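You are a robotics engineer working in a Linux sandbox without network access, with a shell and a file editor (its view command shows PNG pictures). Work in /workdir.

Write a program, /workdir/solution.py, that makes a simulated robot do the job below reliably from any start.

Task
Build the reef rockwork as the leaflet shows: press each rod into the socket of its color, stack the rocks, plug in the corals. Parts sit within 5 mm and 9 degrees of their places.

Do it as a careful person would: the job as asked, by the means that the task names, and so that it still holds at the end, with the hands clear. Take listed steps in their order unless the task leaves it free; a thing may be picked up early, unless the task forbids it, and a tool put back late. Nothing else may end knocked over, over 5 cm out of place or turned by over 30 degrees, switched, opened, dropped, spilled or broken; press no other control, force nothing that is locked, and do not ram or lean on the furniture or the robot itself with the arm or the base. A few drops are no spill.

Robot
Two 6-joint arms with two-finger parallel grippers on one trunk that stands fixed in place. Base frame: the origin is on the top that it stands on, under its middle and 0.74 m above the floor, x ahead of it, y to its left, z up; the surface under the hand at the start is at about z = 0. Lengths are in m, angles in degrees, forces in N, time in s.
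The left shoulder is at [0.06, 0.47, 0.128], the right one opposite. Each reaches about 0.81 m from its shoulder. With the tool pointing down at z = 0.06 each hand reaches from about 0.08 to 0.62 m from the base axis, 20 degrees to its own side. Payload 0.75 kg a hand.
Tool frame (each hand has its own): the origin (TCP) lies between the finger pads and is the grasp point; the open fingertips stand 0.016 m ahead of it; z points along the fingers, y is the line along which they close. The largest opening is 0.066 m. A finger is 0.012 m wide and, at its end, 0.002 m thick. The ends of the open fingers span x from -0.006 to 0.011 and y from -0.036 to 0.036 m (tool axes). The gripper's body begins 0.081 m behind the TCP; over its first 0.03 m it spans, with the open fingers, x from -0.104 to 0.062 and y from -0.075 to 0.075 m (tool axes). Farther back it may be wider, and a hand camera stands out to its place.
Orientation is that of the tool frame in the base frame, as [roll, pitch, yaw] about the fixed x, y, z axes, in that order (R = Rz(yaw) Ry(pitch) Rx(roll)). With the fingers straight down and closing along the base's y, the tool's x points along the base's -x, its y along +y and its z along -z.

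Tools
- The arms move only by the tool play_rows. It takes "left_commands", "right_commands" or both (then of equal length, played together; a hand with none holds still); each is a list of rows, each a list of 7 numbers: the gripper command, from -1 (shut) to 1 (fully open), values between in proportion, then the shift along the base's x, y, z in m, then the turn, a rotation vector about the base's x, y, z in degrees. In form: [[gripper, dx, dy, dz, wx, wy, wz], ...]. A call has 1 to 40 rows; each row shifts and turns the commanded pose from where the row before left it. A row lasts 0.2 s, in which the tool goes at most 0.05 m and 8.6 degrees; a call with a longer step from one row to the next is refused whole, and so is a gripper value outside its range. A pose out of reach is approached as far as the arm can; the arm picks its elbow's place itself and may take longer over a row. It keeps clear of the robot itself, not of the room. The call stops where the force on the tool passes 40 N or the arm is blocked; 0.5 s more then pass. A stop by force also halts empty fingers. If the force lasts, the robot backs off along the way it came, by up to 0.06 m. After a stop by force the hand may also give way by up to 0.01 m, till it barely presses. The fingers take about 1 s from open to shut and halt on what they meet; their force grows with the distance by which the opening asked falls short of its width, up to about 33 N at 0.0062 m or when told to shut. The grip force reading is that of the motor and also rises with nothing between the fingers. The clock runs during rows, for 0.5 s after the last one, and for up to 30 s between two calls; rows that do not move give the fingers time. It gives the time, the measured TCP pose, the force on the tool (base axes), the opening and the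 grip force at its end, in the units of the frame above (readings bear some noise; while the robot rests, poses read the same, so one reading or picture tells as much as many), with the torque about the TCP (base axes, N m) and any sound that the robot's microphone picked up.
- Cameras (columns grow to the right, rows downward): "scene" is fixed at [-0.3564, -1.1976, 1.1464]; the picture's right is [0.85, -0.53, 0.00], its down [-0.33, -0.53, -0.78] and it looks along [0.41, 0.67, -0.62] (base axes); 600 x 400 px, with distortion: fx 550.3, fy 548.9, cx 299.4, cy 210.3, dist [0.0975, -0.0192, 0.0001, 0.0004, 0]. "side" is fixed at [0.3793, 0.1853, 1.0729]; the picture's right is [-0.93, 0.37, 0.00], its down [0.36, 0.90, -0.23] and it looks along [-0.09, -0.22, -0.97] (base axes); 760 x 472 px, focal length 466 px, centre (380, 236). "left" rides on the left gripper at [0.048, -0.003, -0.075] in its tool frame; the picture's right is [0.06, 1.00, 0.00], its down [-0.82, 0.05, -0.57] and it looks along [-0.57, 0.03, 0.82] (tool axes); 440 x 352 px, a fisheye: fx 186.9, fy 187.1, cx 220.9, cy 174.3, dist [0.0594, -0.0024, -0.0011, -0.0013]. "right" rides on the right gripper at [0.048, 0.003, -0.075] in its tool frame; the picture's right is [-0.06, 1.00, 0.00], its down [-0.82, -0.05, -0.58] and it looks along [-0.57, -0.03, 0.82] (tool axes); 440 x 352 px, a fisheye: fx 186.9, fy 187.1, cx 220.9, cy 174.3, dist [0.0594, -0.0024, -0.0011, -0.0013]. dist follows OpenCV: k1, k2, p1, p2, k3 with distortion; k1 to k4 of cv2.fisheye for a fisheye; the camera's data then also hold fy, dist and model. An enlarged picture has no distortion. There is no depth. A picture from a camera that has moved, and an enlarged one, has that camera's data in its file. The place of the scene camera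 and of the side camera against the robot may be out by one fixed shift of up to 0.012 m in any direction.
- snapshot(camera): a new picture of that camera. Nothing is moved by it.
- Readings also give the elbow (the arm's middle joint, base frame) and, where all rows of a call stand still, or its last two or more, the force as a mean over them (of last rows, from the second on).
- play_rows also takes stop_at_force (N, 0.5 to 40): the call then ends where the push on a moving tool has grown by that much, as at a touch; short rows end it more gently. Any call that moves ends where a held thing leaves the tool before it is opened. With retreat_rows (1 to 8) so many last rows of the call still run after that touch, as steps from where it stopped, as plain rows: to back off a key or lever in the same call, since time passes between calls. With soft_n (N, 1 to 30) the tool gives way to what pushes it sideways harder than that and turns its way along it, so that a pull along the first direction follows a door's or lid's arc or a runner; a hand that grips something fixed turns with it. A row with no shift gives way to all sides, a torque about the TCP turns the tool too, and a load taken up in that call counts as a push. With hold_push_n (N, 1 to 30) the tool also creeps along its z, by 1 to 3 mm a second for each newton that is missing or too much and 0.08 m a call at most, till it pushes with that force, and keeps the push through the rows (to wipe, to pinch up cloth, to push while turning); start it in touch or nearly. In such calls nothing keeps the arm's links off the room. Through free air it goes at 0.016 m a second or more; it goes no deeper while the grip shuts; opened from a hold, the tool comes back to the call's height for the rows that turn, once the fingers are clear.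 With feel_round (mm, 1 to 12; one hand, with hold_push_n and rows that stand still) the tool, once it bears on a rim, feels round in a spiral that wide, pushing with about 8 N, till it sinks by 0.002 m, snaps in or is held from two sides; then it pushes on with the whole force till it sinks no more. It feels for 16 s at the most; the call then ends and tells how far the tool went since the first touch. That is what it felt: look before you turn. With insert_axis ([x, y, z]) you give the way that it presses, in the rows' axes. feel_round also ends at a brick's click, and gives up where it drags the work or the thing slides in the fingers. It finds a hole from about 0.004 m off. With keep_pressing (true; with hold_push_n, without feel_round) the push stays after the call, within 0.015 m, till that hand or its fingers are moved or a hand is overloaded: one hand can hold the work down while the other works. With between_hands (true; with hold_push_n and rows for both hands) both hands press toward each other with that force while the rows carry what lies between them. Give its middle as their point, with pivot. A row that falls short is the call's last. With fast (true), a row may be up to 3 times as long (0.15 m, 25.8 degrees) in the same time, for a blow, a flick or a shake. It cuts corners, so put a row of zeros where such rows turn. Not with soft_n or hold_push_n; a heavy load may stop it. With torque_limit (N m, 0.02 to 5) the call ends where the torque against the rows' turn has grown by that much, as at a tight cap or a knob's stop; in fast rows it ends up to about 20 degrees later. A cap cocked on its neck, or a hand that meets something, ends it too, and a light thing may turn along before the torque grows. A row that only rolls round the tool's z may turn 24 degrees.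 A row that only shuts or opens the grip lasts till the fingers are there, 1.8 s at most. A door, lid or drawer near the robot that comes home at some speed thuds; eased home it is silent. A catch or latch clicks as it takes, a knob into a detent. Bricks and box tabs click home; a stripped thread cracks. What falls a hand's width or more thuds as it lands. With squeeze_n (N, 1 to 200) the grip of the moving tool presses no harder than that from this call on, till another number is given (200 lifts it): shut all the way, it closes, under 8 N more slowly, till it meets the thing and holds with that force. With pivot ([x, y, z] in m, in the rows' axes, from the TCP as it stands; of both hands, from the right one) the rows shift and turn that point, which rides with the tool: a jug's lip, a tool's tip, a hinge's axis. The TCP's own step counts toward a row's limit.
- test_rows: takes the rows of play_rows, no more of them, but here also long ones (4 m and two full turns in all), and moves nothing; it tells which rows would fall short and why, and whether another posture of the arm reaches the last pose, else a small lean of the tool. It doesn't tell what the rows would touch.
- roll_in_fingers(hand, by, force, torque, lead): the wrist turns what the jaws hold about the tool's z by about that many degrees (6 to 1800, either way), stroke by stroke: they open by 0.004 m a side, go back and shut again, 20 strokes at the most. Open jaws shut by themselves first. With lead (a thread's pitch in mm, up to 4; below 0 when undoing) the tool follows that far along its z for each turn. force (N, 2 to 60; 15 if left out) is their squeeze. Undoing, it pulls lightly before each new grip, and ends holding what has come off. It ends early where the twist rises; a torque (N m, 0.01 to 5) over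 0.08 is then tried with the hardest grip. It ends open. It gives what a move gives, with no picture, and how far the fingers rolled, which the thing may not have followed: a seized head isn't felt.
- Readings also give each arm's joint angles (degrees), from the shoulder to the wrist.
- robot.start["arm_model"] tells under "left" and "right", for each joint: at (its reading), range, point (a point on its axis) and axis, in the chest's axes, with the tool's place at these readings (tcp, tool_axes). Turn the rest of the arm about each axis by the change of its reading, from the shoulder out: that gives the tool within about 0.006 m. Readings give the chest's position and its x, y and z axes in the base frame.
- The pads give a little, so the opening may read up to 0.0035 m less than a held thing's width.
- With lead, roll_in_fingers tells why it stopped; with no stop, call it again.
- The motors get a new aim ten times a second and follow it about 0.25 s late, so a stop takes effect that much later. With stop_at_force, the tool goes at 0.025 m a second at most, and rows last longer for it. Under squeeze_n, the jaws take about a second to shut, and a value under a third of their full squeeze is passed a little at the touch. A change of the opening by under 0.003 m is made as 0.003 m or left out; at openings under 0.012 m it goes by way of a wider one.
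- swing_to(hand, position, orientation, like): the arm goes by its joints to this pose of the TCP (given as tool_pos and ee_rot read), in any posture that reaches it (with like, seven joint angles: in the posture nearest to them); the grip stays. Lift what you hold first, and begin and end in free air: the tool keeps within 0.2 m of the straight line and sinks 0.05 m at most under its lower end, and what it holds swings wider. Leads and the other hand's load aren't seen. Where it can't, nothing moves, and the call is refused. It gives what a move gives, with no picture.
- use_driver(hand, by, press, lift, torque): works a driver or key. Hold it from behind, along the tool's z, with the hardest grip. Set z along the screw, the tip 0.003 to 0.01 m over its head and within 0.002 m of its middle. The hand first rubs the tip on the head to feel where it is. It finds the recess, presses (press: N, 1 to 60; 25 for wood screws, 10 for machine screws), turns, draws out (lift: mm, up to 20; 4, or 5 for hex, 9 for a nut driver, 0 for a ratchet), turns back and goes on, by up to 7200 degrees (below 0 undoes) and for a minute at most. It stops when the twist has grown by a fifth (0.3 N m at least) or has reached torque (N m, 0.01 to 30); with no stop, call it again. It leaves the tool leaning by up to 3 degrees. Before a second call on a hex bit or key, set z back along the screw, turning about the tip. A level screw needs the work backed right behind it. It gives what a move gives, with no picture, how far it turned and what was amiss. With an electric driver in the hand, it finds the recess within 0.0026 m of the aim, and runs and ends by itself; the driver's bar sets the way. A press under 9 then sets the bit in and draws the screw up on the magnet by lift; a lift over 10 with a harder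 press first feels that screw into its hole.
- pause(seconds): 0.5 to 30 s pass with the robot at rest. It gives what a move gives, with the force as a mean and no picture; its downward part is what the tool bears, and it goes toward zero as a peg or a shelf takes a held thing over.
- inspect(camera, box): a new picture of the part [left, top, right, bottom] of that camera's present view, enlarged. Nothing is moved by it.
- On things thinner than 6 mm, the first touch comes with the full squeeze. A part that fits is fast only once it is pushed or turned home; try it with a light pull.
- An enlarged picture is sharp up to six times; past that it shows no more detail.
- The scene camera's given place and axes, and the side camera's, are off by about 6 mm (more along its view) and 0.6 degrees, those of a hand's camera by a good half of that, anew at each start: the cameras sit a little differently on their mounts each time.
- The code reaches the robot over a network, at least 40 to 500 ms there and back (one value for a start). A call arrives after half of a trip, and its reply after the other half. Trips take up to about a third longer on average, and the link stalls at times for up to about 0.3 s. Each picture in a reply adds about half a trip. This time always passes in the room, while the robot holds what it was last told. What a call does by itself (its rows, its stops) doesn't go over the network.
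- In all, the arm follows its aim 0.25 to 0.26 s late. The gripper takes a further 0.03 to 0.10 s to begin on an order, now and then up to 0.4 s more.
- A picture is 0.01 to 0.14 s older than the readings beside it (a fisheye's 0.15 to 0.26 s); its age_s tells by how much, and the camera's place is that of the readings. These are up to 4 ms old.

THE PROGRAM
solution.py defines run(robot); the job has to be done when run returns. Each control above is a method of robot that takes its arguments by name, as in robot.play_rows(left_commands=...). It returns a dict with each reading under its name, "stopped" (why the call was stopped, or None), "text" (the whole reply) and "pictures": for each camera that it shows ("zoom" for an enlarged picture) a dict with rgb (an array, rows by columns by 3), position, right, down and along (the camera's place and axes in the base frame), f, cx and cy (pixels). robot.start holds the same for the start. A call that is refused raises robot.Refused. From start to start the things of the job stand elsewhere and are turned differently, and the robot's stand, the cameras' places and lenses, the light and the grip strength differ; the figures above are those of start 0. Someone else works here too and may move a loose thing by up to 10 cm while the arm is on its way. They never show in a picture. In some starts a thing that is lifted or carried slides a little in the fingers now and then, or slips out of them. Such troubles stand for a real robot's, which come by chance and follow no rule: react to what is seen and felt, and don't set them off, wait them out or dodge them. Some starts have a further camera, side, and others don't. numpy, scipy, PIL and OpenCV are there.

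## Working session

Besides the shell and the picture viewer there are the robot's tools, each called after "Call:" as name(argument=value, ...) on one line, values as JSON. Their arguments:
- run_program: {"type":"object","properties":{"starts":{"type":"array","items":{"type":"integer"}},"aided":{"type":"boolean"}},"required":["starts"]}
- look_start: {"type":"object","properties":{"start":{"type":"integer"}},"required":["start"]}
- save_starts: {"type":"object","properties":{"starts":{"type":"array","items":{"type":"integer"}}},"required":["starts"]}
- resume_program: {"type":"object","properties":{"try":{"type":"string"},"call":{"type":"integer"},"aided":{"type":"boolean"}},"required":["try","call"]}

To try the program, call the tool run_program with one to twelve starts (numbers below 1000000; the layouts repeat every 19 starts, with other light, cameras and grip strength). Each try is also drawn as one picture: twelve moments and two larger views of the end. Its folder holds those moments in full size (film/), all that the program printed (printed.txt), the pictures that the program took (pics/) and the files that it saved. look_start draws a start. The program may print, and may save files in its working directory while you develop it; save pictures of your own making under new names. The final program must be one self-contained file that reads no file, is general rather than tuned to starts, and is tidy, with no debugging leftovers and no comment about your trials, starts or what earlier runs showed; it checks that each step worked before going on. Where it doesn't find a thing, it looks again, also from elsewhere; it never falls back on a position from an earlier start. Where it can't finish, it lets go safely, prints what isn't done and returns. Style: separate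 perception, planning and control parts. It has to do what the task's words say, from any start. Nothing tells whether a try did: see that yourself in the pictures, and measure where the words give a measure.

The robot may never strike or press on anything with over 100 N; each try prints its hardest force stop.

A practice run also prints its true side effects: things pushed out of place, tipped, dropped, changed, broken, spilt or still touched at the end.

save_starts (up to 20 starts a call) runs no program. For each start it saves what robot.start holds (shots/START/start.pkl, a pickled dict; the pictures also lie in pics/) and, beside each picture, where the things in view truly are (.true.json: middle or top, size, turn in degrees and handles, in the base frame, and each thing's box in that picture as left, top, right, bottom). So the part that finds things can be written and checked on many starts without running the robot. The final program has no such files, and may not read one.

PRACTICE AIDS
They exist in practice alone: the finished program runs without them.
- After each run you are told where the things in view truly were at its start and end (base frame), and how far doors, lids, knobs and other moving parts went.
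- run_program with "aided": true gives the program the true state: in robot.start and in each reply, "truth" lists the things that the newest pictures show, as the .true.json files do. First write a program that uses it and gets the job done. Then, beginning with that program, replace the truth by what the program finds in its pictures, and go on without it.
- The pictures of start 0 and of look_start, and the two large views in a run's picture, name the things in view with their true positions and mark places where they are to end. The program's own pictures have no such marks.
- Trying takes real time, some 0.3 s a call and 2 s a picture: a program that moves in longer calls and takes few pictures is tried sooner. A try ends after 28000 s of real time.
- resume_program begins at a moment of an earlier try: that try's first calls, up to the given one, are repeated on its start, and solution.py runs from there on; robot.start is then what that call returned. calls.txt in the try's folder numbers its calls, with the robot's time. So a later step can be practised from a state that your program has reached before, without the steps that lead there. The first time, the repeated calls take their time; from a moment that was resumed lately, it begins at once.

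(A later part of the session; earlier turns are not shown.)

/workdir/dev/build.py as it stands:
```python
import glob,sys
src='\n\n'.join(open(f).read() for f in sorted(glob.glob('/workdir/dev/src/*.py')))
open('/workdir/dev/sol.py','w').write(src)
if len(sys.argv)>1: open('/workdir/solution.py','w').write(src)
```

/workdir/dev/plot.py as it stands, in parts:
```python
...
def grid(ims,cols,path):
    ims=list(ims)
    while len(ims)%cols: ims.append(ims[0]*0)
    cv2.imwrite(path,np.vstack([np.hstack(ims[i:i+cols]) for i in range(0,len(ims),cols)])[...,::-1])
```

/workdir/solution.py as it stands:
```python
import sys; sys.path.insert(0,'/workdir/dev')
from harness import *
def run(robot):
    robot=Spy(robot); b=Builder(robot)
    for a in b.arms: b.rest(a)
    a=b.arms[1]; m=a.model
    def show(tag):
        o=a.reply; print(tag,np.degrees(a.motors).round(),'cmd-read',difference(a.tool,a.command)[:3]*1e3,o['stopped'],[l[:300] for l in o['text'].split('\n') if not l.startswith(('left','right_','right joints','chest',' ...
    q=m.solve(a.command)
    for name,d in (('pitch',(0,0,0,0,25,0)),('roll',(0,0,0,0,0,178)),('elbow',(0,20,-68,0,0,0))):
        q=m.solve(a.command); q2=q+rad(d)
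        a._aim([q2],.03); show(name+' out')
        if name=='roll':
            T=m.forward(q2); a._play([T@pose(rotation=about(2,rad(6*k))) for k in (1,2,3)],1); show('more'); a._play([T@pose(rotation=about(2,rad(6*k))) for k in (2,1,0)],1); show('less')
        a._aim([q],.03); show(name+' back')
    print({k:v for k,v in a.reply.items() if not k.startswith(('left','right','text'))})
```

```bash
cd /workdir; cat dev/lay.txt; cat runs/020_start61/printed.txt | cut -c1-600 | head -50; ls runs
```

```text
== 0 ['scene', 'right', 'left', 'side'] [0.3369, 0.1044, 0.2125] [0.3784, -0.2518, 0.214] [0.06, 0.47, 0.0] [0.06, -0.47, 0.0] [-0.0, -0.0001, 0.128]
   beige rock [0.15, -0.32, 0.021] [0.076, 0.056, 0.042] -23.0 0 
   frag holder [0.311, -0.286, 0.014] [0.17, 0.06, 0.028] -93.0 0 
   green brain coral [0.241, -0.299, 0.013] [0.026, 0.026, 0.043] -75.0 102 
   green rod [0.272, 0.391, 0.051] [0.01, 0.01, 0.082] -95.0 0 
   grey rock [0.416, 0.276, 0.018] [0.06, 0.049, 0.036] 1.0 0 
   leaflet [0.582, 0.063, 0.133] [0.42, 0.193, 0.265] -88.0 0 
   long arch rock [0.427, 0.103, 0.015] [0.168, 0.05, 0.03] -96.0 0 
   orange polyp coral [0.407, -0.14, 0.019] [0.026, 0.026, 0.038] -71.0 0 
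   orange rod [0.267, 0.337, 0.06] [0.01, 0.01, 0.1] -95.0 0 
   pink rock [0.074, 0.281, 0.016] [0.067, 0.048, 0.032] 34.0 0 
   purple rock [0.444, -0.369, 0.025] [0.075, 0.053, 0.05] -147.0 0 
   rock base plate [0.242, -0.013, 0.009] [0.31, 0.12, 0.018] 70.0 0 
   rod holder [0.267, 0.337, 0.014] [0.17, 0.06, 0.028] -95.0 0 
   teal staghorn coral [0.428, -0.235, 0.028] [0.026, 0.026, 0.055] 28.0 0 
   white rock [0.56, -0.303, 0.021] [0.089, 0.058, 0.042] 79.0 0 
   yellow rod [0.262, 0.282, 0.044] [0.01, 0.01, 0.068] -95.0 0 
== 1 ['scene', 'right', 'left', 'side'] [0.3338, 0.253, 0.2707] [0.3392, -0.0914, 0.2124] [0.06, 0.47, 0.0] [0.06, -0.47, 0.0] [-0.0002, -0.0001, 0.128]
   beige rock [0.164, -0.341, 0.021] [0.076, 0.056, 0.042] 66.0 0 
   frag holder [0.33, -0.24, 0.014] [0.17, 0.06, 0.028] -90.0 0 
   green brain coral [0.25, -0.415, 0.022] [0.026, 0.026, 0.043] -19.0 0 
   green rod [0.215, 0.399, 0.051] [0.01, 0.01, 0.082] -115.0 0 
   grey rock [0.522, 0.392, 0.018] [0.06, 0.049, 0.036] 96.0 0 
   leaflet [0.586, 0.105, 0.133] [0.42, 0.193, 0.265] -87.0 0 
   long arch rock [0.279, 0.544, 0.015] [0.168, 0.05, 0.03] -14.0 0 
   orange polyp coral [0.11, 0.047, 0.019] [0.026, 0.026, 0.038] -55.0 0 
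   orange rod [0.192, 0.35, 0.06] [0.01, 0.01, 0.1] -115.0 0 
   pink rock [0.363, 0.326, 0.016] [0.067, 0.048, 0.032] 30.0 0 
   purple rock [0.424, -0.259, 0.025] [0.075, 0.053, 0.05] -59.0 0 
   rock base plate [0.321, 0.067, 0.009] [0.31, 0.12, 0.018] -128.0 0 
   rod holder [0.192, 0.35, 0.014] [0.17, 0.06, 0.028] -115.0 0 
   teal staghorn coral [0.259, -0.27, 0.028] [0.026, 0.026, 0.055] 62.0 0 
   white rock [0.078, -0.131, 0.021] [0.089, 0.058, 0.042] -41.0 0 
   yellow rod [0.168, 0.3, 0.044] [0.01, 0.01, 0.068] -115.0 0 
== 2 ['scene', 'right', 'left', 'side'] [0.3494, 0.0419, 0.2104] [0.342, -0.2406, 0.2513] [0.06, 0.47, 0.0] [0.06, -0.47, 0.0] [-0.0001, 0.0001, 0.128]
   beige rock [0.085, -0.332, 0.021] [0.076, 0.056, 0.042] 15.0 0 
   frag holder [0.263, -0.39, 0.014] [0.17, 0.06, 0.028] -69.0 0 
   green brain coral [0.373, -0.069, 0.022] [0.026, 0.026, 0.043] -9.0 0 
   green rod [0.128, 0.255, 0.051] [0.01, 0.01, 0.082] -114.0 0 
   grey rock [0.318, 0.11, 0.018] [0.06, 0.049, 0.036] -129.0 0 
   leaflet [0.514, -0.17, 0.133] [0.42, 0.193, 0.265] -88.0 0 
   long arch rock [0.233, 0.162, 0.015] [0.168, 0.05, 0.03] -90.0 0 
   orange polyp coral [0.198, -0.32, 0.014] [0.026, 0.026, 0.038] 49.0 99 
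   orange rod [0.106, 0.204, 0.06] [0.01, 0.01, 0.1] -114.0 0 
   pink rock [0.438, 0.255, 0.016] [0.067, 0.048, 0.032] -69.0 0 
   purple rock [0.374, -0.478, 0.025] [0.075, 0.053, 0.05] -82.0 0 
   rock base plate [0.21, -0.106, 0.009] [0.31, 0.12, 0.018] -94.0 0 
   rod holder [0.106, 0.204, 0.014] [0.17, 0.06, 0.028] -114.0 0 
   teal staghorn coral [0.208, -0.572, 0.028] [0.026, 0.026, 0.055] -154.0 0 
   white rock [0.012, -0.143, 0.021] [0.089, 0.058, 0.042] -85.0 0 
   yellow rod [0.083, 0.154, 0.044] [0.01, 0.01, 0.068] -114.0 0 
== 3 ['scene', 'right', 'left', 'side'] [0.3316, 0.1237, 0.2668] [0.2945, -0.197, 0.3074] [0.06, 0.47, 0.0] [0.06, -0.47, 0.0] [0.0001, -0.0001, 0.1282]
   beige rock [0.228, -0.32, 0.021] [0.076, 0.056, 0.042] 162.0 0 
   frag holder [0.33, -0.34, 0.014] [0.17, 0.06, 0.028] -90.0 0 
   green brain coral [0.416, -0.387, 0.022] [0.026, 0.026, 0.043] -71.0 0 
   green rod [0.138, 0.301, 0.051] [0.01, 0.01, 0.082] -58.0 0 
   grey rock [0.413, 0.232, 0.018] [0.06, 0.049, 0.036] -30.0 0 
   leaflet [0.598, -0.069, 0.133] [0.42, 0.193, 0.265] -90.0 0 
   long arch rock [0.298, 0.269, 0.015] [0.168, 0.05, 0.03] 95.0 0 
   orange polyp coral [0.109, -0.286, 0.019] [0.026, 0.026, 0.038] 85.0 0 
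   orange rod [0.166, 0.254, 0.06] [0.01, 0.01, 0.1] -58.0 0 
   pink rock [0.29, -0.094, 0.016] [0.067, 0.048, 0.032] -88.0 0 
   purple rock [0.21, -0.501, 0.025] [0.075, 0.053, 0.05] -96.0 0 
   rock base plate [0.266, 0.046, 0.009] [0.31, 0.12, 0.018] -11.0 0 
   rod holder [0.166, 0.254, 0.014] [0.17, 0.06, 0.028] -58.0 0 
   teal staghorn coral [0.409, -0.231, 0.028] [0.026, 0.026, 0.055] 33.0 0 
   white rock [0.317, -0.203, 0.021] [0.089, 0.058, 0.042] 168.0 0 
   yellow rod [0.195, 0.207, 0.044] [0.01, 0.01, 0.068] -58.0 0 
== 4 ['scene', 'right', 'left', 'side'] [0.3278, 0.1315, 0.2377] [0.3663, -0.1992, 0.2129] [0.06, 0.47, 0.0] [0.06, -0.47, 0.0] [0.0, 0.0, 0.1279]
   beige rock [0.235, -0.346, 0.021] [0.076, 0.056, 0.042] 14.0 0 
   frag holder [0.342, -0.376, 0.014] [0.17, 0.06, 0.028] -97.0 0 
   green brain coral [0.452, -0.263, 0.022] [0.026, 0.026, 0.043] -173.0 0 
   green rod [0.087, 0.248, 0.051] [0.01, 0.01, 0.082] -104.0 0 
   grey rock [0.494, 0.24, 0.018] [0.06, 0.049, 0.036] 8.0 0 
   leaflet [0.608, -0.16, 0.133] [0.42, 0.193, 0.265] -85.0 0 
   long arch rock [0.298, 0.338, 0.015] [0.168, 0.05, 0.03] 92.0 0 
   orange polyp coral [0.149, -0.17, 0.019] [0.026, 0.026, 0.038] -2.0 0 
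   orange rod [0.074, 0.195, 0.06] [0.01, 0.01, 0.1] -104.0 0 
   pink rock [0.383, 0.012, 0.016] [0.067, 0.048, 0.032] 136.0 0 
   purple rock [0.245, -0.462, 0.025] [0.075, 0.053, 0.05] -95.0 0 
   rock base plate [0.248, -0.017, 0.009] [0.31, 0.12, 0.018] -93.0 0 
   rod holder [0.074, 0.195, 0.014] [0.17, 0.06, 0.028] -104.0 0 
   teal staghorn coral [0.336, -0.279, 0.028] [0.026, 0.026, 0.055] 11.0 0 
   white rock [0.1, -0.294, 0.021] [0.089, 0.058, 0.042] -3.0 0 
   yellow rod [0.06, 0.142, 0.044] [0.01, 0.01, 0.068] -104.0 0 
== 5 ['scene', 'right', 'left', 'side'] [0.3279, 0.1301, 0.2118] [0.3294, -0.1243, 0.2427] [0.06, 0.47, 0.0] [0.06, -0.47, 0.0] [-0.0001, -0.0001, 0.1281]
   beige rock [0.22, -0.381, 0.021] [0.076, 0.056, 0.042] 165.0 0 
   frag holder [0.339, -0.295, 0.014] [0.17, 0.06, 0.028] -99.0 0 
   green brain coral [0.116, -0.176, 0.022] [0.026, 0.026, 0.043] -97.0 0 
   green rod [0.117, 0.316, 0.051] [0.01, 0.01, 0.082] -111.0 0 
   grey rock [0.503, 0.323, 0.018] [0.06, 0.049, 0.036] 112.0 0 
   leaflet [0.57, -0.073, 0.133] [0.42, 0.193, 0.265] -91.0 0 
   long arch rock [0.295, 0.248, 0.015] [0.168, 0.05, 0.03] -85.0 0 
   orange polyp coral [0.402, -0.206, 0.019] [0.026, 0.026, 0.038] -136.0 0 
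   orange rod [0.097, 0.265, 0.06] [0.01, 0.01, 0.1] -111.0 0 
   pink rock [0.384, 0.028, 0.016] [0.067, 0.048, 0.032] -118.0 0 
   purple rock [0.14, -0.268, 0.025] [0.075, 0.053, 0.05] 147.0 0 
   rock base plate [0.213, -0.027, 0.009] [0.31, 0.12, 0.018] -91.0 0 
   rod holder [0.097, 0.265, 0.014] [0.17, 0.06, 0.028] -111.0 0 
   teal staghorn coral [0.197, -0.453, 0.028] [0.026, 0.026, 0.055] -63.0 0 
   white rock [0.368, -0.082, 0.021] [0.089, 0.058, 0.042] -93.0 0 
   yellow rod [0.077, 0.213, 0.044] [0.01, 0.01, 0.068] -111.0 0 
== 6 ['scene', 'right', 'left', 'side'] [0.3185, 0.1537, 0.277] [0.3301, -0.1216, 0.2129] [0.06, 0.47, 0.0] [0.06, -0.47, 0.0] [0.0001, -0.0001, 0.128]
   beige rock [0.207, -0.378, 0.021] [0.076, 0.056, 0.042] -89.0 0 
   frag holder [0.35, -0.253, 0.014] [0.17, 0.06, 0.028] -119.0 0 
   green brain coral [0.123, -0.343, 0.022] [0.026, 0.026, 0.043] -112.0 0 
   green rod [0.205, 0.358, 0.051] [0.01, 0.01, 0.082] -120.0 0 
   grey rock [0.405, 0.425, 0.018] [0.06, 0.049, 0.036] 105.0 0 
   leaflet [0.621, 0.018, 0.133] [0.42, 0.193, 0.265] -100.0 0 
   long arch rock [0.289, 0.405, 0.015] [0.168, 0.05, 0.03] -90.0 0 
   orange polyp coral [0.415, -0.23, 0.019] [0.026, 0.026, 0.038] 161.0 0 
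   orange rod [0.178, 0.31, 0.06] [0.01, 0.01, 0.1] -120.0 0 
   pink rock [0.402, 0.264, 0.016] [0.067, 0.048, 0.032] -136.0 0 
   purple rock [0.226, -0.464, 0.025] [0.075, 0.053, 0.05] -172.0 0 
   rock base plate [0.276, 0.09, 0.009] [0.31, 0.12, 0.018] 160.0 0 
   rod holder [0.178, 0.31, 0.014] [0.17, 0.06, 0.028] -120.0 0 
   teal staghorn coral [0.438, -0.106, 0.028] [0.026, 0.026, 0.055] -163.0 0 
   white rock [0.166, -0.141, 0.021] [0.089, 0.058, 0.042] -14.0 0 
   yellow rod [0.15, 0.263, 0.044] [0.01, 0.01, 0.068] -120.0 0 
== 7 ['scene', 'right', 'left', 'side'] [0.3477, 0.2323, 0.2407] [0.3492, -0.0425, 0.2117] [0.06, 0.47, 0.0] [0.06, -0.47, 0.0] [-0.0, -0.0, 0.1279]
   beige rock [0.011, -0.266, 0.021] [0.076, 0.056, 0.042] 71.0 0 
   frag holder [0.33, -0.24, 0.014] [0.17, 0.06, 0.028] -90.0 0 
   green brain coral [0.401, -0.299, 0.022] [0.026, 0.026, 0.043] -176.0 0 
   green rod [0.211, 0.403, 0.051] [0.01, 0.01, 0.082] -81.0 0 
   grey rock [0.043, 0.195, 0.018] [0.06, 0.049, 0.036] 135.0 0 
   leaflet [0.592, 0.033, 0.133] [0.42, 0.193, 0.265] -92.0 0 
   long arch rock [0.346, 0.346, 0.015] [0.168, 0.05, 0.03] -107.0 0 
   orange polyp coral [0.434, 0.137, 0.019] [0.026, 0.026, 0.038] -59.0 0 
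   orange rod [0.22, 0.349, 0.06] [0.01, 0.01, 0.1] -81.0 0 
   pink rock [0.535, 0.326, 0.016] [0.067, 0.048, 0.032] -125.0 0 
   purple rock [0.158, -0.213, 0.025] [0.075, 0.053, 0.05] -149.0 0 
   rock base plate [0.29, 0.071, 0.009] [0.31, 0.12, 0.018] 111.0 0 
   rod holder [0.22, 0.349, 0.014] [0.17, 0.06, 0.028] -81.0 0 
   teal staghorn coral [0.351, -0.135, 0.028] [0.026, 0.026, 0.055] -93.0 0 
   white rock [0.252, -0.401, 0.021] [0.089, 0.058, 0.042] 180.0 0 
   yellow rod [0.228, 0.295, 0.044] [0.01, 0.01, 0.068] -81.0 0 
== 8 ['scene', 'right', 'left', 'side'] [0.2708, 0.2291, 0.3049] [0.3468, -0.0548, 0.2107] [0.06, 0.47, 0.0] [0.06, -0.47, 0.0] [0.0001, -0.0002, 0.1279]
   beige rock [0.189, -0.208, 0.021] [0.076, 0.056, 0.042] -5.0 0 
   frag holder [0.33, -0.24, 0.014] [0.17, 0.06, 0.028] -90.0 0 
   green brain coral [0.108, -0.249, 0.022] [0.026, 0.026, 0.043] -179.0 0 
   green rod [0.214, 0.462, 0.051] [0.01, 0.01, 0.082] -82.0 0 
   grey rock [0.404, 0.459, 0.018] [0.06, 0.049, 0.036] 79.0 0 
   leaflet [0.605, 0.077, 0.133] [0.42, 0.193, 0.265] -77.0 0 
   long arch rock [0.318, 0.406, 0.015] [0.168, 0.05, 0.03] -82.0 0 
   orange polyp coral [0.184, -0.379, 0.019] [0.026, 0.026, 0.038] 2.0 0 
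   orange rod [0.222, 0.408, 0.06] [0.01, 0.01, 0.1] -82.0 0 
   pink rock [0.386, 0.055, 0.016] [0.067, 0.048, 0.032] -125.0 0 
   purple rock [0.365, -0.374, 0.025] [0.075, 0.053, 0.05] -167.0 0 
   rock base plate [0.248, 0.071, 0.009] [0.31, 0.12, 0.018] -91.0 0 
   rod holder [0.222, 0.408, 0.014] [0.17, 0.06, 0.028] -82.0 0 
   teal staghorn coral [0.233, -0.121, 0.028] [0.026, 0.026, 0.055] -88.0 0 
   white rock [0.384, -0.082, 0.021] [0.089, 0.058, 0.042] 150.0 0 
   yellow rod [0.231, 0.353, 0.044] [0.01, 0.01, 0.068] -82.0 0 
== 9 ['scene', 'right', 'left', 'side'] [0.3353, 0.1082, 0.2124] [0.3108, -0.1689, 0.2738] [0.06, 0.47, 0.0] [0.06, -0.47, 0.0] [0.0001, 0.0001, 0.1281]
   beige rock [0.228, -0.305, 0.021] [0.076, 0.056, 0.042] 56.0 0 
   frag holder [0.33, -0.34, 0.014] [0.17, 0.06, 0.028] -90.0 0 
   green brain coral [0.267, -0.418, 0.022] [0.026, 0.026, 0.043] 132.0 0 
   green rod [0.151, 0.339, 0.051] [0.01, 0.01, 0.082] -85.0 0 
   grey rock [0.206, 0.122, 0.018] [0.06, 0.049, 0.036] -153.0 0 
   leaflet [0.608, -0.015, 0.133] [0.42, 0.193, 0.265] -89.0 0 
   long arch rock [0.316, 0.258, 0.015] [0.168, 0.05, 0.03] 67.0 0 
   orange polyp coral [0.371, -0.457, 0.019] [0.026, 0.026, 0.038] -40.0 0 
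   orange rod [0.156, 0.284, 0.06] [0.01, 0.01, 0.1] -85.0 0 
   pink rock [0.452, 0.156, 0.016] [0.067, 0.048, 0.032] 87.0 0 
   purple rock [0.307, -0.192, 0.025] [0.075, 0.053, 0.05] 89.0 0 
   rock base plate [0.255, -0.033, 0.009] [0.31, 0.12, 0.018] -170.0 0 
   rod holder [0.156, 0.284, 0.014] [0.17, 0.06, 0.028] -85.0 0 
   teal staghorn coral [0.394, -0.321, 0.028] [0.026, 0.026, 0.055] 108.0 0 
   white rock [0.094, -0.291, 0.021] [0.089, 0.058, 0.042] 139.0 0 
   yellow rod [0.161, 0.229, 0.044] [0.01, 0.01, 0.068] -85.0 0 
== 10 ['scene', 'right', 'left', 'side'] [0.38, 0.4336, 0.2671] [0.401, -0.5935, 0.1961] [0.06, 0.47, 0.0] [0.06, -0.47, 0.0] [0.0, -0.0, 0.1279]
   beige rock [0.432, -0.229, 0.021] [0.076, 0.056, 0.042] -180.0 0 
   frag holder [0.33, -0.24, 0.014] [0.17, 0.06, 0.028] -90.0 0 
   green brain coral [0.117, -0.006, 0.022] [0.026, 0.026, 0.043] 113.0 0 
   green rod [0.121, 0.319, 0.051] [0.01, 0.01, 0.082] -98.0 0 
   grey rock [0.356, 0.451, 0.018] [0.06, 0.049, 0.036] -21.0 0 
   leaflet [0.569, 0.166, 0.133] [0.42, 0.193, 0.265] -95.0 0 
   long arch rock [0.351, 0.304, 0.015] [0.168, 0.05, 0.03] -28.0 0 
   orange polyp coral [0.233, -0.373, 0.019] [0.026, 0.026, 0.038] 28.0 0 
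   orange rod [0.113, 0.265, 0.06] [0.01, 0.01, 0.1] -98.0 0 
   pink rock [0.464, 0.437, 0.016] [0.067, 0.048, 0.032] 18.0 0 
   purple rock [0.075, -0.229, 0.025] [0.075, 0.053, 0.05] -126.0 0 
   rock base plate [0.244, 0.05, 0.009] [0.31, 0.12, 0.018] -89.0 0 
   rod holder [0.113, 0.265, 0.014] [0.17, 0.06, 0.028] -98.0 0 
   teal staghorn coral [0.295, -0.388, 0.028] [0.026, 0.026, 0.055] -110.0 0 
   white rock [0.4, -0.047, 0.021] [0.089, 0.058, 0.042] 76.0 0 
   yellow rod [0.105, 0.21, 0.044] [0.01, 0.01, 0.068] -98.0 0 
== 11 ['scene', 'right', 'left', 'side'] [0.3082, 0.284, 0.3356] [0.2863, -0.0129, 0.2108] [0.06, 0.47, 0.0] [0.06, -0.47, 0.0] [-0.0001, 0.0001, 0.1279]
   beige rock [0.067, -0.233, 0.021] [0.076, 0.056, 0.042] 47.0 0 
   frag holder [0.33, -0.24, 0.014] [0.17, 0.06, 0.028] -90.0 0 
   green brain coral [0.255, -0.418, 0.022] [0.026, 0.026, 0.043] -1.0 0 
   green rod [0.215, 0.418, 0.051] [0.01, 0.01, 0.082] -104.0 0 
   grey rock [0.465, 0.4, 0.018] [0.06, 0.049, 0.036] -29.0 0 
   leaflet [0.612, 0.093, 0.133] [0.42, 0.193, 0.265] -84.0 0 
   long arch rock [0.334, 0.354, 0.015] [0.168, 0.05, 0.03] -92.0 0 
   orange polyp coral [0.392, -0.249, 0.019] [0.026, 0.026, 0.038] -107.0 0 
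   orange rod [0.201, 0.364, 0.06] [0.01, 0.01, 0.1] -104.0 0 
   pink rock [0.378, 0.109, 0.016] [0.067, 0.048, 0.032] -59.0 0 
   purple rock [0.109, -0.132, 0.025] [0.075, 0.053, 0.05] 16.0 0 
   rock base plate [0.241, 0.089, 0.009] [0.31, 0.12, 0.018] -82.0 0 
   rod holder [0.201, 0.364, 0.014] [0.17, 0.06, 0.028] -104.0 0 
   teal staghorn coral [0.448, -0.135, 0.028] [0.026, 0.026, 0.055] -1.0 0 
   white rock [0.407, -0.002, 0.021] [0.089, 0.058, 0.042] 14.0 0 
   yellow rod [0.188, 0.311, 0.044] [0.01, 0.01, 0.068] -104.0 0 
== 12 ['scene', 'right', 'left', 'side'] [0.3394, 0.2437, 0.26] [0.3497, -0.0332, 0.2098] [0.06, 0.47, 0.0] [0.06, -0.47, 0.0] [0.0001, -0.0001, 0.1279]
   beige rock [0.193, -0.303, 0.021] [0.076, 0.056, 0.042] -1.0 0 
   frag holder [0.33, -0.24, 0.014] [0.17, 0.06, 0.028] -90.0 0 
   green brain coral [0.144, -0.042, 0.022] [0.026, 0.026, 0.043] -60.0 0 
   green rod [0.263, 0.41, 0.051] [0.01, 0.01, 0.082] -122.0 0 
   grey rock [0.369, 0.39, 0.018] [0.06, 0.049, 0.036] -84.0 0 
   leaflet [0.579, 0.063, 0.133] [0.42, 0.193, 0.265] -89.0 0 
   long arch rock [0.393, 0.152, 0.015] [0.168, 0.05, 0.03] -106.0 0 
   orange polyp coral [0.313, -0.353, 0.019] [0.026, 0.026, 0.038] -45.0 0 
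   orange rod [0.234, 0.363, 0.06] [0.01, 0.01, 0.1] -122.0 0 
   pink rock [0.423, 0.517, 0.016] [0.067, 0.048, 0.032] 103.0 0 
   purple rock [0.221, -0.174, 0.025] [0.075, 0.053, 0.05] -164.0 0 
   rock base plate [0.245, 0.06, 0.009] [0.31, 0.12, 0.018] -90.0 0 
   rod holder [0.234, 0.363, 0.014] [0.17, 0.06, 0.028] -122.0 0 
   teal staghorn coral [0.404, -0.122, 0.028] [0.026, 0.026, 0.055] 17.0 0 
   white rock [0.461, -0.216, 0.021] [0.089, 0.058, 0.042] -77.0 0 
   yellow rod [0.205, 0.317, 0.044] [0.01, 0.01, 0.068] -122.0 0 
== 13 ['scene', 'right', 'left', 'side'] [0.3057, 0.2863, 0.3304] [0.2868, -0.0069, 0.2121] [0.06, 0.47, 0.0] [0.06, -0.47, 0.0] [-0.0001, -0.0001, 0.128]
   beige rock [0.394, 0.061, 0.021] [0.076, 0.056, 0.042] 29.0 0 
   frag holder [0.412, -0.171, 0.014] [0.17, 0.06, 0.028] -74.0 0 
   green brain coral [0.291, -0.004, 0.022] [0.026, 0.026, 0.043] 88.0 0 
   green rod [0.28, 0.433, 0.051] [0.01, 0.01, 0.082] -113.0 0 
   grey rock [0.388, 0.217, 0.018] [0.06, 0.049, 0.036] 113.0 0 
   leaflet [0.619, 0.107, 0.133] [0.42, 0.193, 0.265] -100.0 0 
   long arch rock [0.411, 0.581, 0.015] [0.168, 0.05, 0.03] -48.0 0 
   orange polyp coral [0.318, -0.051, 0.019] [0.026, 0.026, 0.038] 72.0 0 
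   orange rod [0.258, 0.383, 0.06] [0.01, 0.01, 0.1] -113.0 0 
   pink rock [0.098, 0.265, 0.016] [0.067, 0.048, 0.032] -120.0 0 
   purple rock [0.15, -0.328, 0.025] [0.075, 0.053, 0.05] 6.0 0 
   rock base plate [0.148, -0.005, 0.009] [0.31, 0.12, 0.018] -88.0 0 
   rod holder [0.258, 0.383, 0.014] [0.17, 0.06, 0.028] -113.0 0 
   teal staghorn coral [0.439, -0.096, 0.028] [0.026, 0.026, 0.055] 143.0 0 
   white rock [0.228, -0.226, 0.021] [0.089, 0.058, 0.042] 94.0 0 
   yellow rod [0.236, 0.332, 0.044] [0.01, 0.01, 0.068] -113.0 0 
== 14 ['scene', 'right', 'left', 'side'] [0.2876, -0.0115, 0.2093] [0.2926, -0.2998, 0.3124] [0.06, 0.47, 0.0] [0.06, -0.47, 0.0] [0.0001, -0.0001, 0.1279]
   beige rock [0.316, -0.511, 0.021] [0.076, 0.056, 0.042] -5.0 0 
   frag holder [0.314, -0.36, 0.014] [0.17, 0.06, 0.028] -80.0 0 
   green brain coral [0.374, -0.44, 0.022] [0.026, 0.026, 0.043] 90.0 0 
   green rod [0.126, 0.243, 0.051] [0.01, 0.01, 0.082] -60.0 0 
   grey rock [0.414, -0.018, 0.018] [0.06, 0.049, 0.036] 107.0 0 
   leaflet [0.602, -0.158, 0.133] [0.42, 0.193, 0.265] -98.0 0 
   long arch rock [0.303, 0.298, 0.015] [0.168, 0.05, 0.03] -108.0 0 
   orange polyp coral [0.361, -0.212, 0.019] [0.026, 0.026, 0.038] -139.0 0 
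   orange rod [0.153, 0.195, 0.06] [0.01, 0.01, 0.1] -60.0 0 
   pink rock [0.435, 0.288, 0.016] [0.067, 0.048, 0.032] 23.0 0 
   purple rock [0.213, -0.538, 0.025] [0.075, 0.053, 0.05] 77.0 0 
   rock base plate [0.245, -0.071, 0.009] [0.31, 0.12, 0.018] -91.0 0 
   rod holder [0.153, 0.195, 0.014] [0.17, 0.06, 0.028] -60.0 0 
   teal staghorn coral [0.164, -0.349, 0.028] [0.026, 0.026, 0.055] 57.0 0 
   white rock [0.05, -0.131, 0.021] [0.089, 0.058, 0.042] -84.0 0 
   yellow rod [0.181, 0.148, 0.044] [0.01, 0.01, 0.068] -60.0 0 
== 15 ['scene', 'right', 'left', 'side'] [0.4091, 0.3684, 0.2549] [0.3502, -0.0304, 0.2116] [0.06, 0.47, 0.0] [0.06, -0.47, 0.0] [0.0001, -0.0, 0.128]
   beige rock [0.053, -0.234, 0.021] [0.076, 0.056, 0.042] 176.0 0 
   frag holder [0.343, -0.196, 0.014] [0.17, 0.06, 0.028] -93.0 0 
   green brain coral [0.364, -0.097, 0.022] [0.026, 0.026, 0.043] -176.0 0 
   green rod [0.208, 0.43, 0.051] [0.01, 0.01, 0.082] -88.0 0 
   grey rock [0.022, 0.202, 0.018] [0.06, 0.049, 0.036] -161.0 0 
   leaflet [0.567, 0.037, 0.133] [0.42, 0.193, 0.265] -101.0 0 
   long arch rock [0.286, 0.328, 0.015] [0.168, 0.05, 0.03] -89.0 0 
   orange polyp coral [0.348, 0.127, 0.019] [0.026, 0.026, 0.038] 139.0 0 
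   orange rod [0.21, 0.375, 0.06] [0.01, 0.01, 0.1] -88.0 0 
   pink rock [0.482, 0.316, 0.016] [0.067, 0.048, 0.032] -176.0 0 
   purple rock [0.221, -0.342, 0.025] [0.075, 0.053, 0.05] 81.0 0 
   rock base plate [0.162, 0.079, 0.009] [0.31, 0.12, 0.018] -81.0 0 
   rod holder [0.21, 0.375, 0.014] [0.17, 0.06, 0.028] -88.0 0 
   teal staghorn coral [0.256, -0.25, 0.028] [0.026, 0.026, 0.055] -79.0 0 
   white rock [0.449, -0.271, 0.021] [0.089, 0.058, 0.042] 67.0 0 
   yellow rod [0.212, 0.32, 0.044] [0.01, 0.01, 0.068] -88.0 0 
== 16 ['scene', 'right', 'left', 'side'] [0.2664, 0.3788, 0.2894] [0.3944, -0.4686, 0.202] [0.06, 0.47, 0.0] [0.06, -0.47, 0.0] [0.0003, -0.0001, 0.1282]
   beige rock [0.455, -0.254, 0.021] [0.076, 0.056, 0.042] 82.0 0 
   frag holder [0.33, -0.24, 0.014] [0.17, 0.06, 0.028] -90.0 0 
   green brain coral [0.286, 0.035, 0.022] [0.026, 0.026, 0.043] 47.0 0 
   green rod [0.209, 0.427, 0.051] [0.01, 0.01, 0.082] -87.0 0 
   grey rock [0.024, 0.249, 0.018] [0.06, 0.049, 0.036] -127.0 0 
   long arch rock [0.317, 0.423, 0.015] [0.168, 0.05, 0.03] 98.0 0 
   orange polyp coral [0.442, 0.021, 0.019] [0.026, 0.026, 0.038] 112.0 0 
   orange rod [0.212, 0.372, 0.06] [0.01, 0.01, 0.1] -87.0 0 
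   pink rock [0.434, 0.403, 0.016] [0.067, 0.048, 0.032] 11.0 0 
   purple rock [0.19, -0.224, 0.025] [0.075, 0.053, 0.05] -59.0 0 
   rock base plate [0.243, 0.173, 0.009] [0.31, 0.12, 0.018] -170.0 0 
   rod holder [0.212, 0.372, 0.014] [0.17, 0.06, 0.028] -87.0 0 
   teal staghorn coral [0.139, -0.36, 0.028] [0.026, 0.026, 0.055] 144.0 0 
   white rock [0.316, -0.084, 0.021] [0.089, 0.058, 0.042] 32.0 0 
   yellow rod [0.215, 0.317, 0.044] [0.01, 0.01, 0.068] -87.0 0 
== 17 ['scene', 'right', 'left', 'side'] [0.3949, 0.3088, 0.2446] [0.344, -0.0694, 0.2118] [0.06, 0.47, 0.0] [0.06, -0.47, 0.0] [-0.0001, -0.0001, 0.1281]
   beige rock [0.434, -0.306, 0.021] [0.076, 0.056, 0.042] -8.0 0 
   frag holder [0.23, -0.207, 0.014] [0.17, 0.06, 0.028] -103.0 0 
   green brain coral [0.25, -0.242, 0.032] [0.026, 0.026, 0.043] -80.0 0 
   green rod [0.237, 0.457, 0.051] [0.01, 0.01, 0.082] -100.0 0 
   grey rock [0.04, 0.252, 0.018] [0.06, 0.049, 0.036] -37.0 0 
   leaflet [0.578, 0.031, 0.133] [0.42, 0.193, 0.265] -90.0 0 
   long arch rock [0.353, 0.457, 0.015] [0.168, 0.05, 0.03] 111.0 0 
   orange polyp coral [0.352, 0.057, 0.019] [0.026, 0.026, 0.038] 44.0 0 
   orange rod [0.228, 0.403, 0.06] [0.01, 0.01, 0.1] -100.0 0 
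   pink rock [0.408, 0.244, 0.016] [0.067, 0.048, 0.032] -173.0 0 
   purple rock [0.371, -0.418, 0.025] [0.075, 0.053, 0.05] -31.0 0 
   rock base plate [0.195, 0.068, 0.009] [0.31, 0.12, 0.018] 75.0 0 
   rod holder [0.228, 0.403, 0.014] [0.17, 0.06, 0.028] -100.0 0 
   teal staghorn coral [0.409, -0.065, 0.028] [0.026, 0.026, 0.055] 172.0 0 
   white rock [0.069, -0.201, 0.021] [0.089, 0.058, 0.042] -95.0 0 
   yellow rod [0.219, 0.349, 0.044] [0.01, 0.01, 0.068] -100.0 0 
== 18 ['scene', 'right', 'left', 'side'] [0.3299, 0.2574, 0.2358] [0.34, -0.0879, 0.2336] [0.06, 0.47, 0.0] [0.06, -0.47, 0.0] [-0.0001, -0.0002, 0.128]
   beige rock [0.391, -0.448, 0.021] [0.076, 0.056, 0.042] -41.0 0 
   frag holder [0.389, -0.215, 0.014] [0.17, 0.06, 0.028] -110.0 0 
   green brain coral [0.345, -0.271, 0.032] [0.026, 0.026, 0.043] 145.0 0 
   green rod [0.212, 0.369, 0.051] [0.01, 0.01, 0.082] -115.0 0 
   grey rock [0.47, 0.386, 0.018] [0.06, 0.049, 0.036] 121.0 0 
   leaflet [0.612, 0.046, 0.133] [0.42, 0.193, 0.265] -95.0 0 
   long arch rock [0.338, 0.194, 0.015] [0.168, 0.05, 0.03] -96.0 0 
   orange polyp coral [0.204, -0.349, 0.019] [0.026, 0.026, 0.038] -87.0 0 
   orange rod [0.189, 0.32, 0.06] [0.01, 0.01, 0.1] -115.0 0 
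   pink rock [0.358, -0.009, 0.016] [0.067, 0.048, 0.032] -157.0 0 
   purple rock [-0.003, -0.174, 0.025] [0.075, 0.053, 0.05] -171.0 0 
   rock base plate [0.166, 0.048, 0.009] [0.31, 0.12, 0.018] -93.0 0 
   rod holder [0.189, 0.32, 0.014] [0.17, 0.06, 0.028] -115.0 0 
   teal staghorn coral [0.228, -0.474, 0.028] [0.026, 0.026, 0.055] 23.0 0 
   white rock [0.107, -0.173, 0.021] [0.089, 0.058, 0.042] 20.0 0 
   yellow rod [0.165, 0.27, 0.044] [0.01, 0.01, 0.068] -115.0 0 
pitch out [-11.   2.  76.   1. 125.  -0.] cmd-read [-45.66   8.36  23.03] None ['right hand out of reach, approached as far as the arm can: row 2 (row 2: joint 5 at its end (1 is at the shoulder); short by 0.005 m and 1.0 degrees)']
pitch back [-11.  -0.  82.   1.  97.  -1.] cmd-read [-41.56   7.63  23.14] None []
roll out [ -9.  18.  66.  -2. 124. 175.] cmd-read [-39.76   7.83  23.34] None []
more [ -9.  18.  66.  -2. 124. 175.] cmd-read [-39.86   7.93  23.24] None ['right hand out of reach, approached as far as the arm can: row 1 (row 1: joint 5, 6 at its end (1 is at the shoulder); short by 0.001 m and 6.0 degrees)']
less [ -8.  18.  66.  -6. 124. 158.] cmd-read [-42.16  10.73  23.54] None []
roll back [-14.  -1.  82.   6.  98. -23.] cmd-read [-37.46   9.13  22.84] None []
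elbow out [-15.   7.  45.   9.  81. -24.] cmd-read [-44.23   8.23  32.18] None []
elbow back [-15.   1.  81.   6.  98. -23.] cmd-read [-42.56  10.23  23.44] None []
{'stopped': None, 'time_s': 31.5, 'chest position': [0.0001, 0.0002, 0.128], 'chest axes': [[1.0, 0.0, 0.0], [0.0, 1.0, 0.0], [0.0, 0.0, 1.0]], 'truth': [{'name': 'rock base plate', 'centre': [0.248, -0.017, 0.009], 'size': [0.31, 0.12, 0.018], 'yaw': -93.0, 'tilt': 0, 'foot_top_z': [0.0, 0.018]}, {'name': 'white rock', 'centre': [0.1, -0.294, 0.021], 'size': [0.089, 0.058, 0.042], 'yaw': -3.0, 'tilt': 0, 'foot_top_z': [0.0, 0.042]}, {'name': 'beige rock', 'centre': [0.235, -0.346, 0.021], 'size': [0.076, 0.056, 0.042], 'yaw': 14.0, 'tilt': 0, 'foot_top_z': [0.0, 0.042]}, {'name': 'purple rock
002_start2
003_start16
004_start16
005_start10
006_start10
007_start10
007_start12
008_start29
010_start29
010_start48
010_start67
011_start19
011_start271
011_start334
012_start19
013_start19
014_start19
015_start19
016_start334
017_start38
017_start40
017_start61
017_start82
018_start61
019_start61
020_start61
```

```bash
cd /workdir; cat > dev/t.py <<'E'
from harness import *
from plot import grid
import collections
for r in ('017_start61','017_start82','017_start38','019_start61'):
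    L=pickle.load(open(f'/workdir/runs/{r}/log.pkl','rb'))
    print(r,collections.Counter(d['part'] for d in L['views']))
L=pickle.load(open('/workdir/runs/017_start38/log.pkl','rb'))
ims=[]
for n in ('white rock','beige rock','purple rock','long arch rock','pink rock','grey rock'):
    V=[d['view'] for d in L['views'] if d['part']==n]
    ims+=[cv2.resize(v.rgb,(300,300),interpolation=cv2.INTER_AREA) for v in V[::2][:6]]
    print(V[0].rgb.shape)
grid(ims,6,'/tmp/a.png')
s=pickle.load(open('/workdir/shots/0/start.pkl','rb')); print(s['arm_model']['left']['range'])
E
cd dev; python3 build.py; python3 t.py
```

```text
017_start61 Counter({'long arch rock': 11, 'pink rock': 11, 'grey rock': 11, 'white rock': 11, 'beige rock': 11, 'purple rock': 11, 'holder': 9, 'teal staghorn coral': 5, 'orange polyp coral': 5, 'green brain coral': 5})
017_start82 Counter({'long arch rock': 11, 'pink rock': 11, 'grey rock': 11, 'white rock': 11, 'beige rock': 11, 'purple rock': 11, 'holder': 8, 'teal staghorn coral': 5, 'orange polyp coral': 5, 'green brain coral': 5})
017_start38 Counter({'long arch rock': 11, 'pink rock': 11, 'grey rock': 11, 'white rock': 11, 'beige rock': 11, 'purple rock': 11, 'holder': 10, 'teal staghorn coral': 5, 'orange polyp coral': 5, 'green brain coral': 5})
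019_start61 Counter({'long arch rock': 11, 'pink rock': 11, 'grey rock': 11, 'white rock': 11, 'beige rock': 11, 'purple rock': 11, 'holder': 10, 'teal staghorn coral': 5, 'orange polyp coral': 5, 'green brain coral': 5})
(440, 440, 3)
(440, 440, 3)
(440, 440, 3)
(440, 440, 3)
(440, 440, 3)
(440, 440, 3)
[[-175.0, 175.0], [-104.0, 70.0], [0.0, 0.0], [2.0, 178.0], [-175.0, 175.0], [-105.0, 126.0], [-175.0, 175.0]]
```

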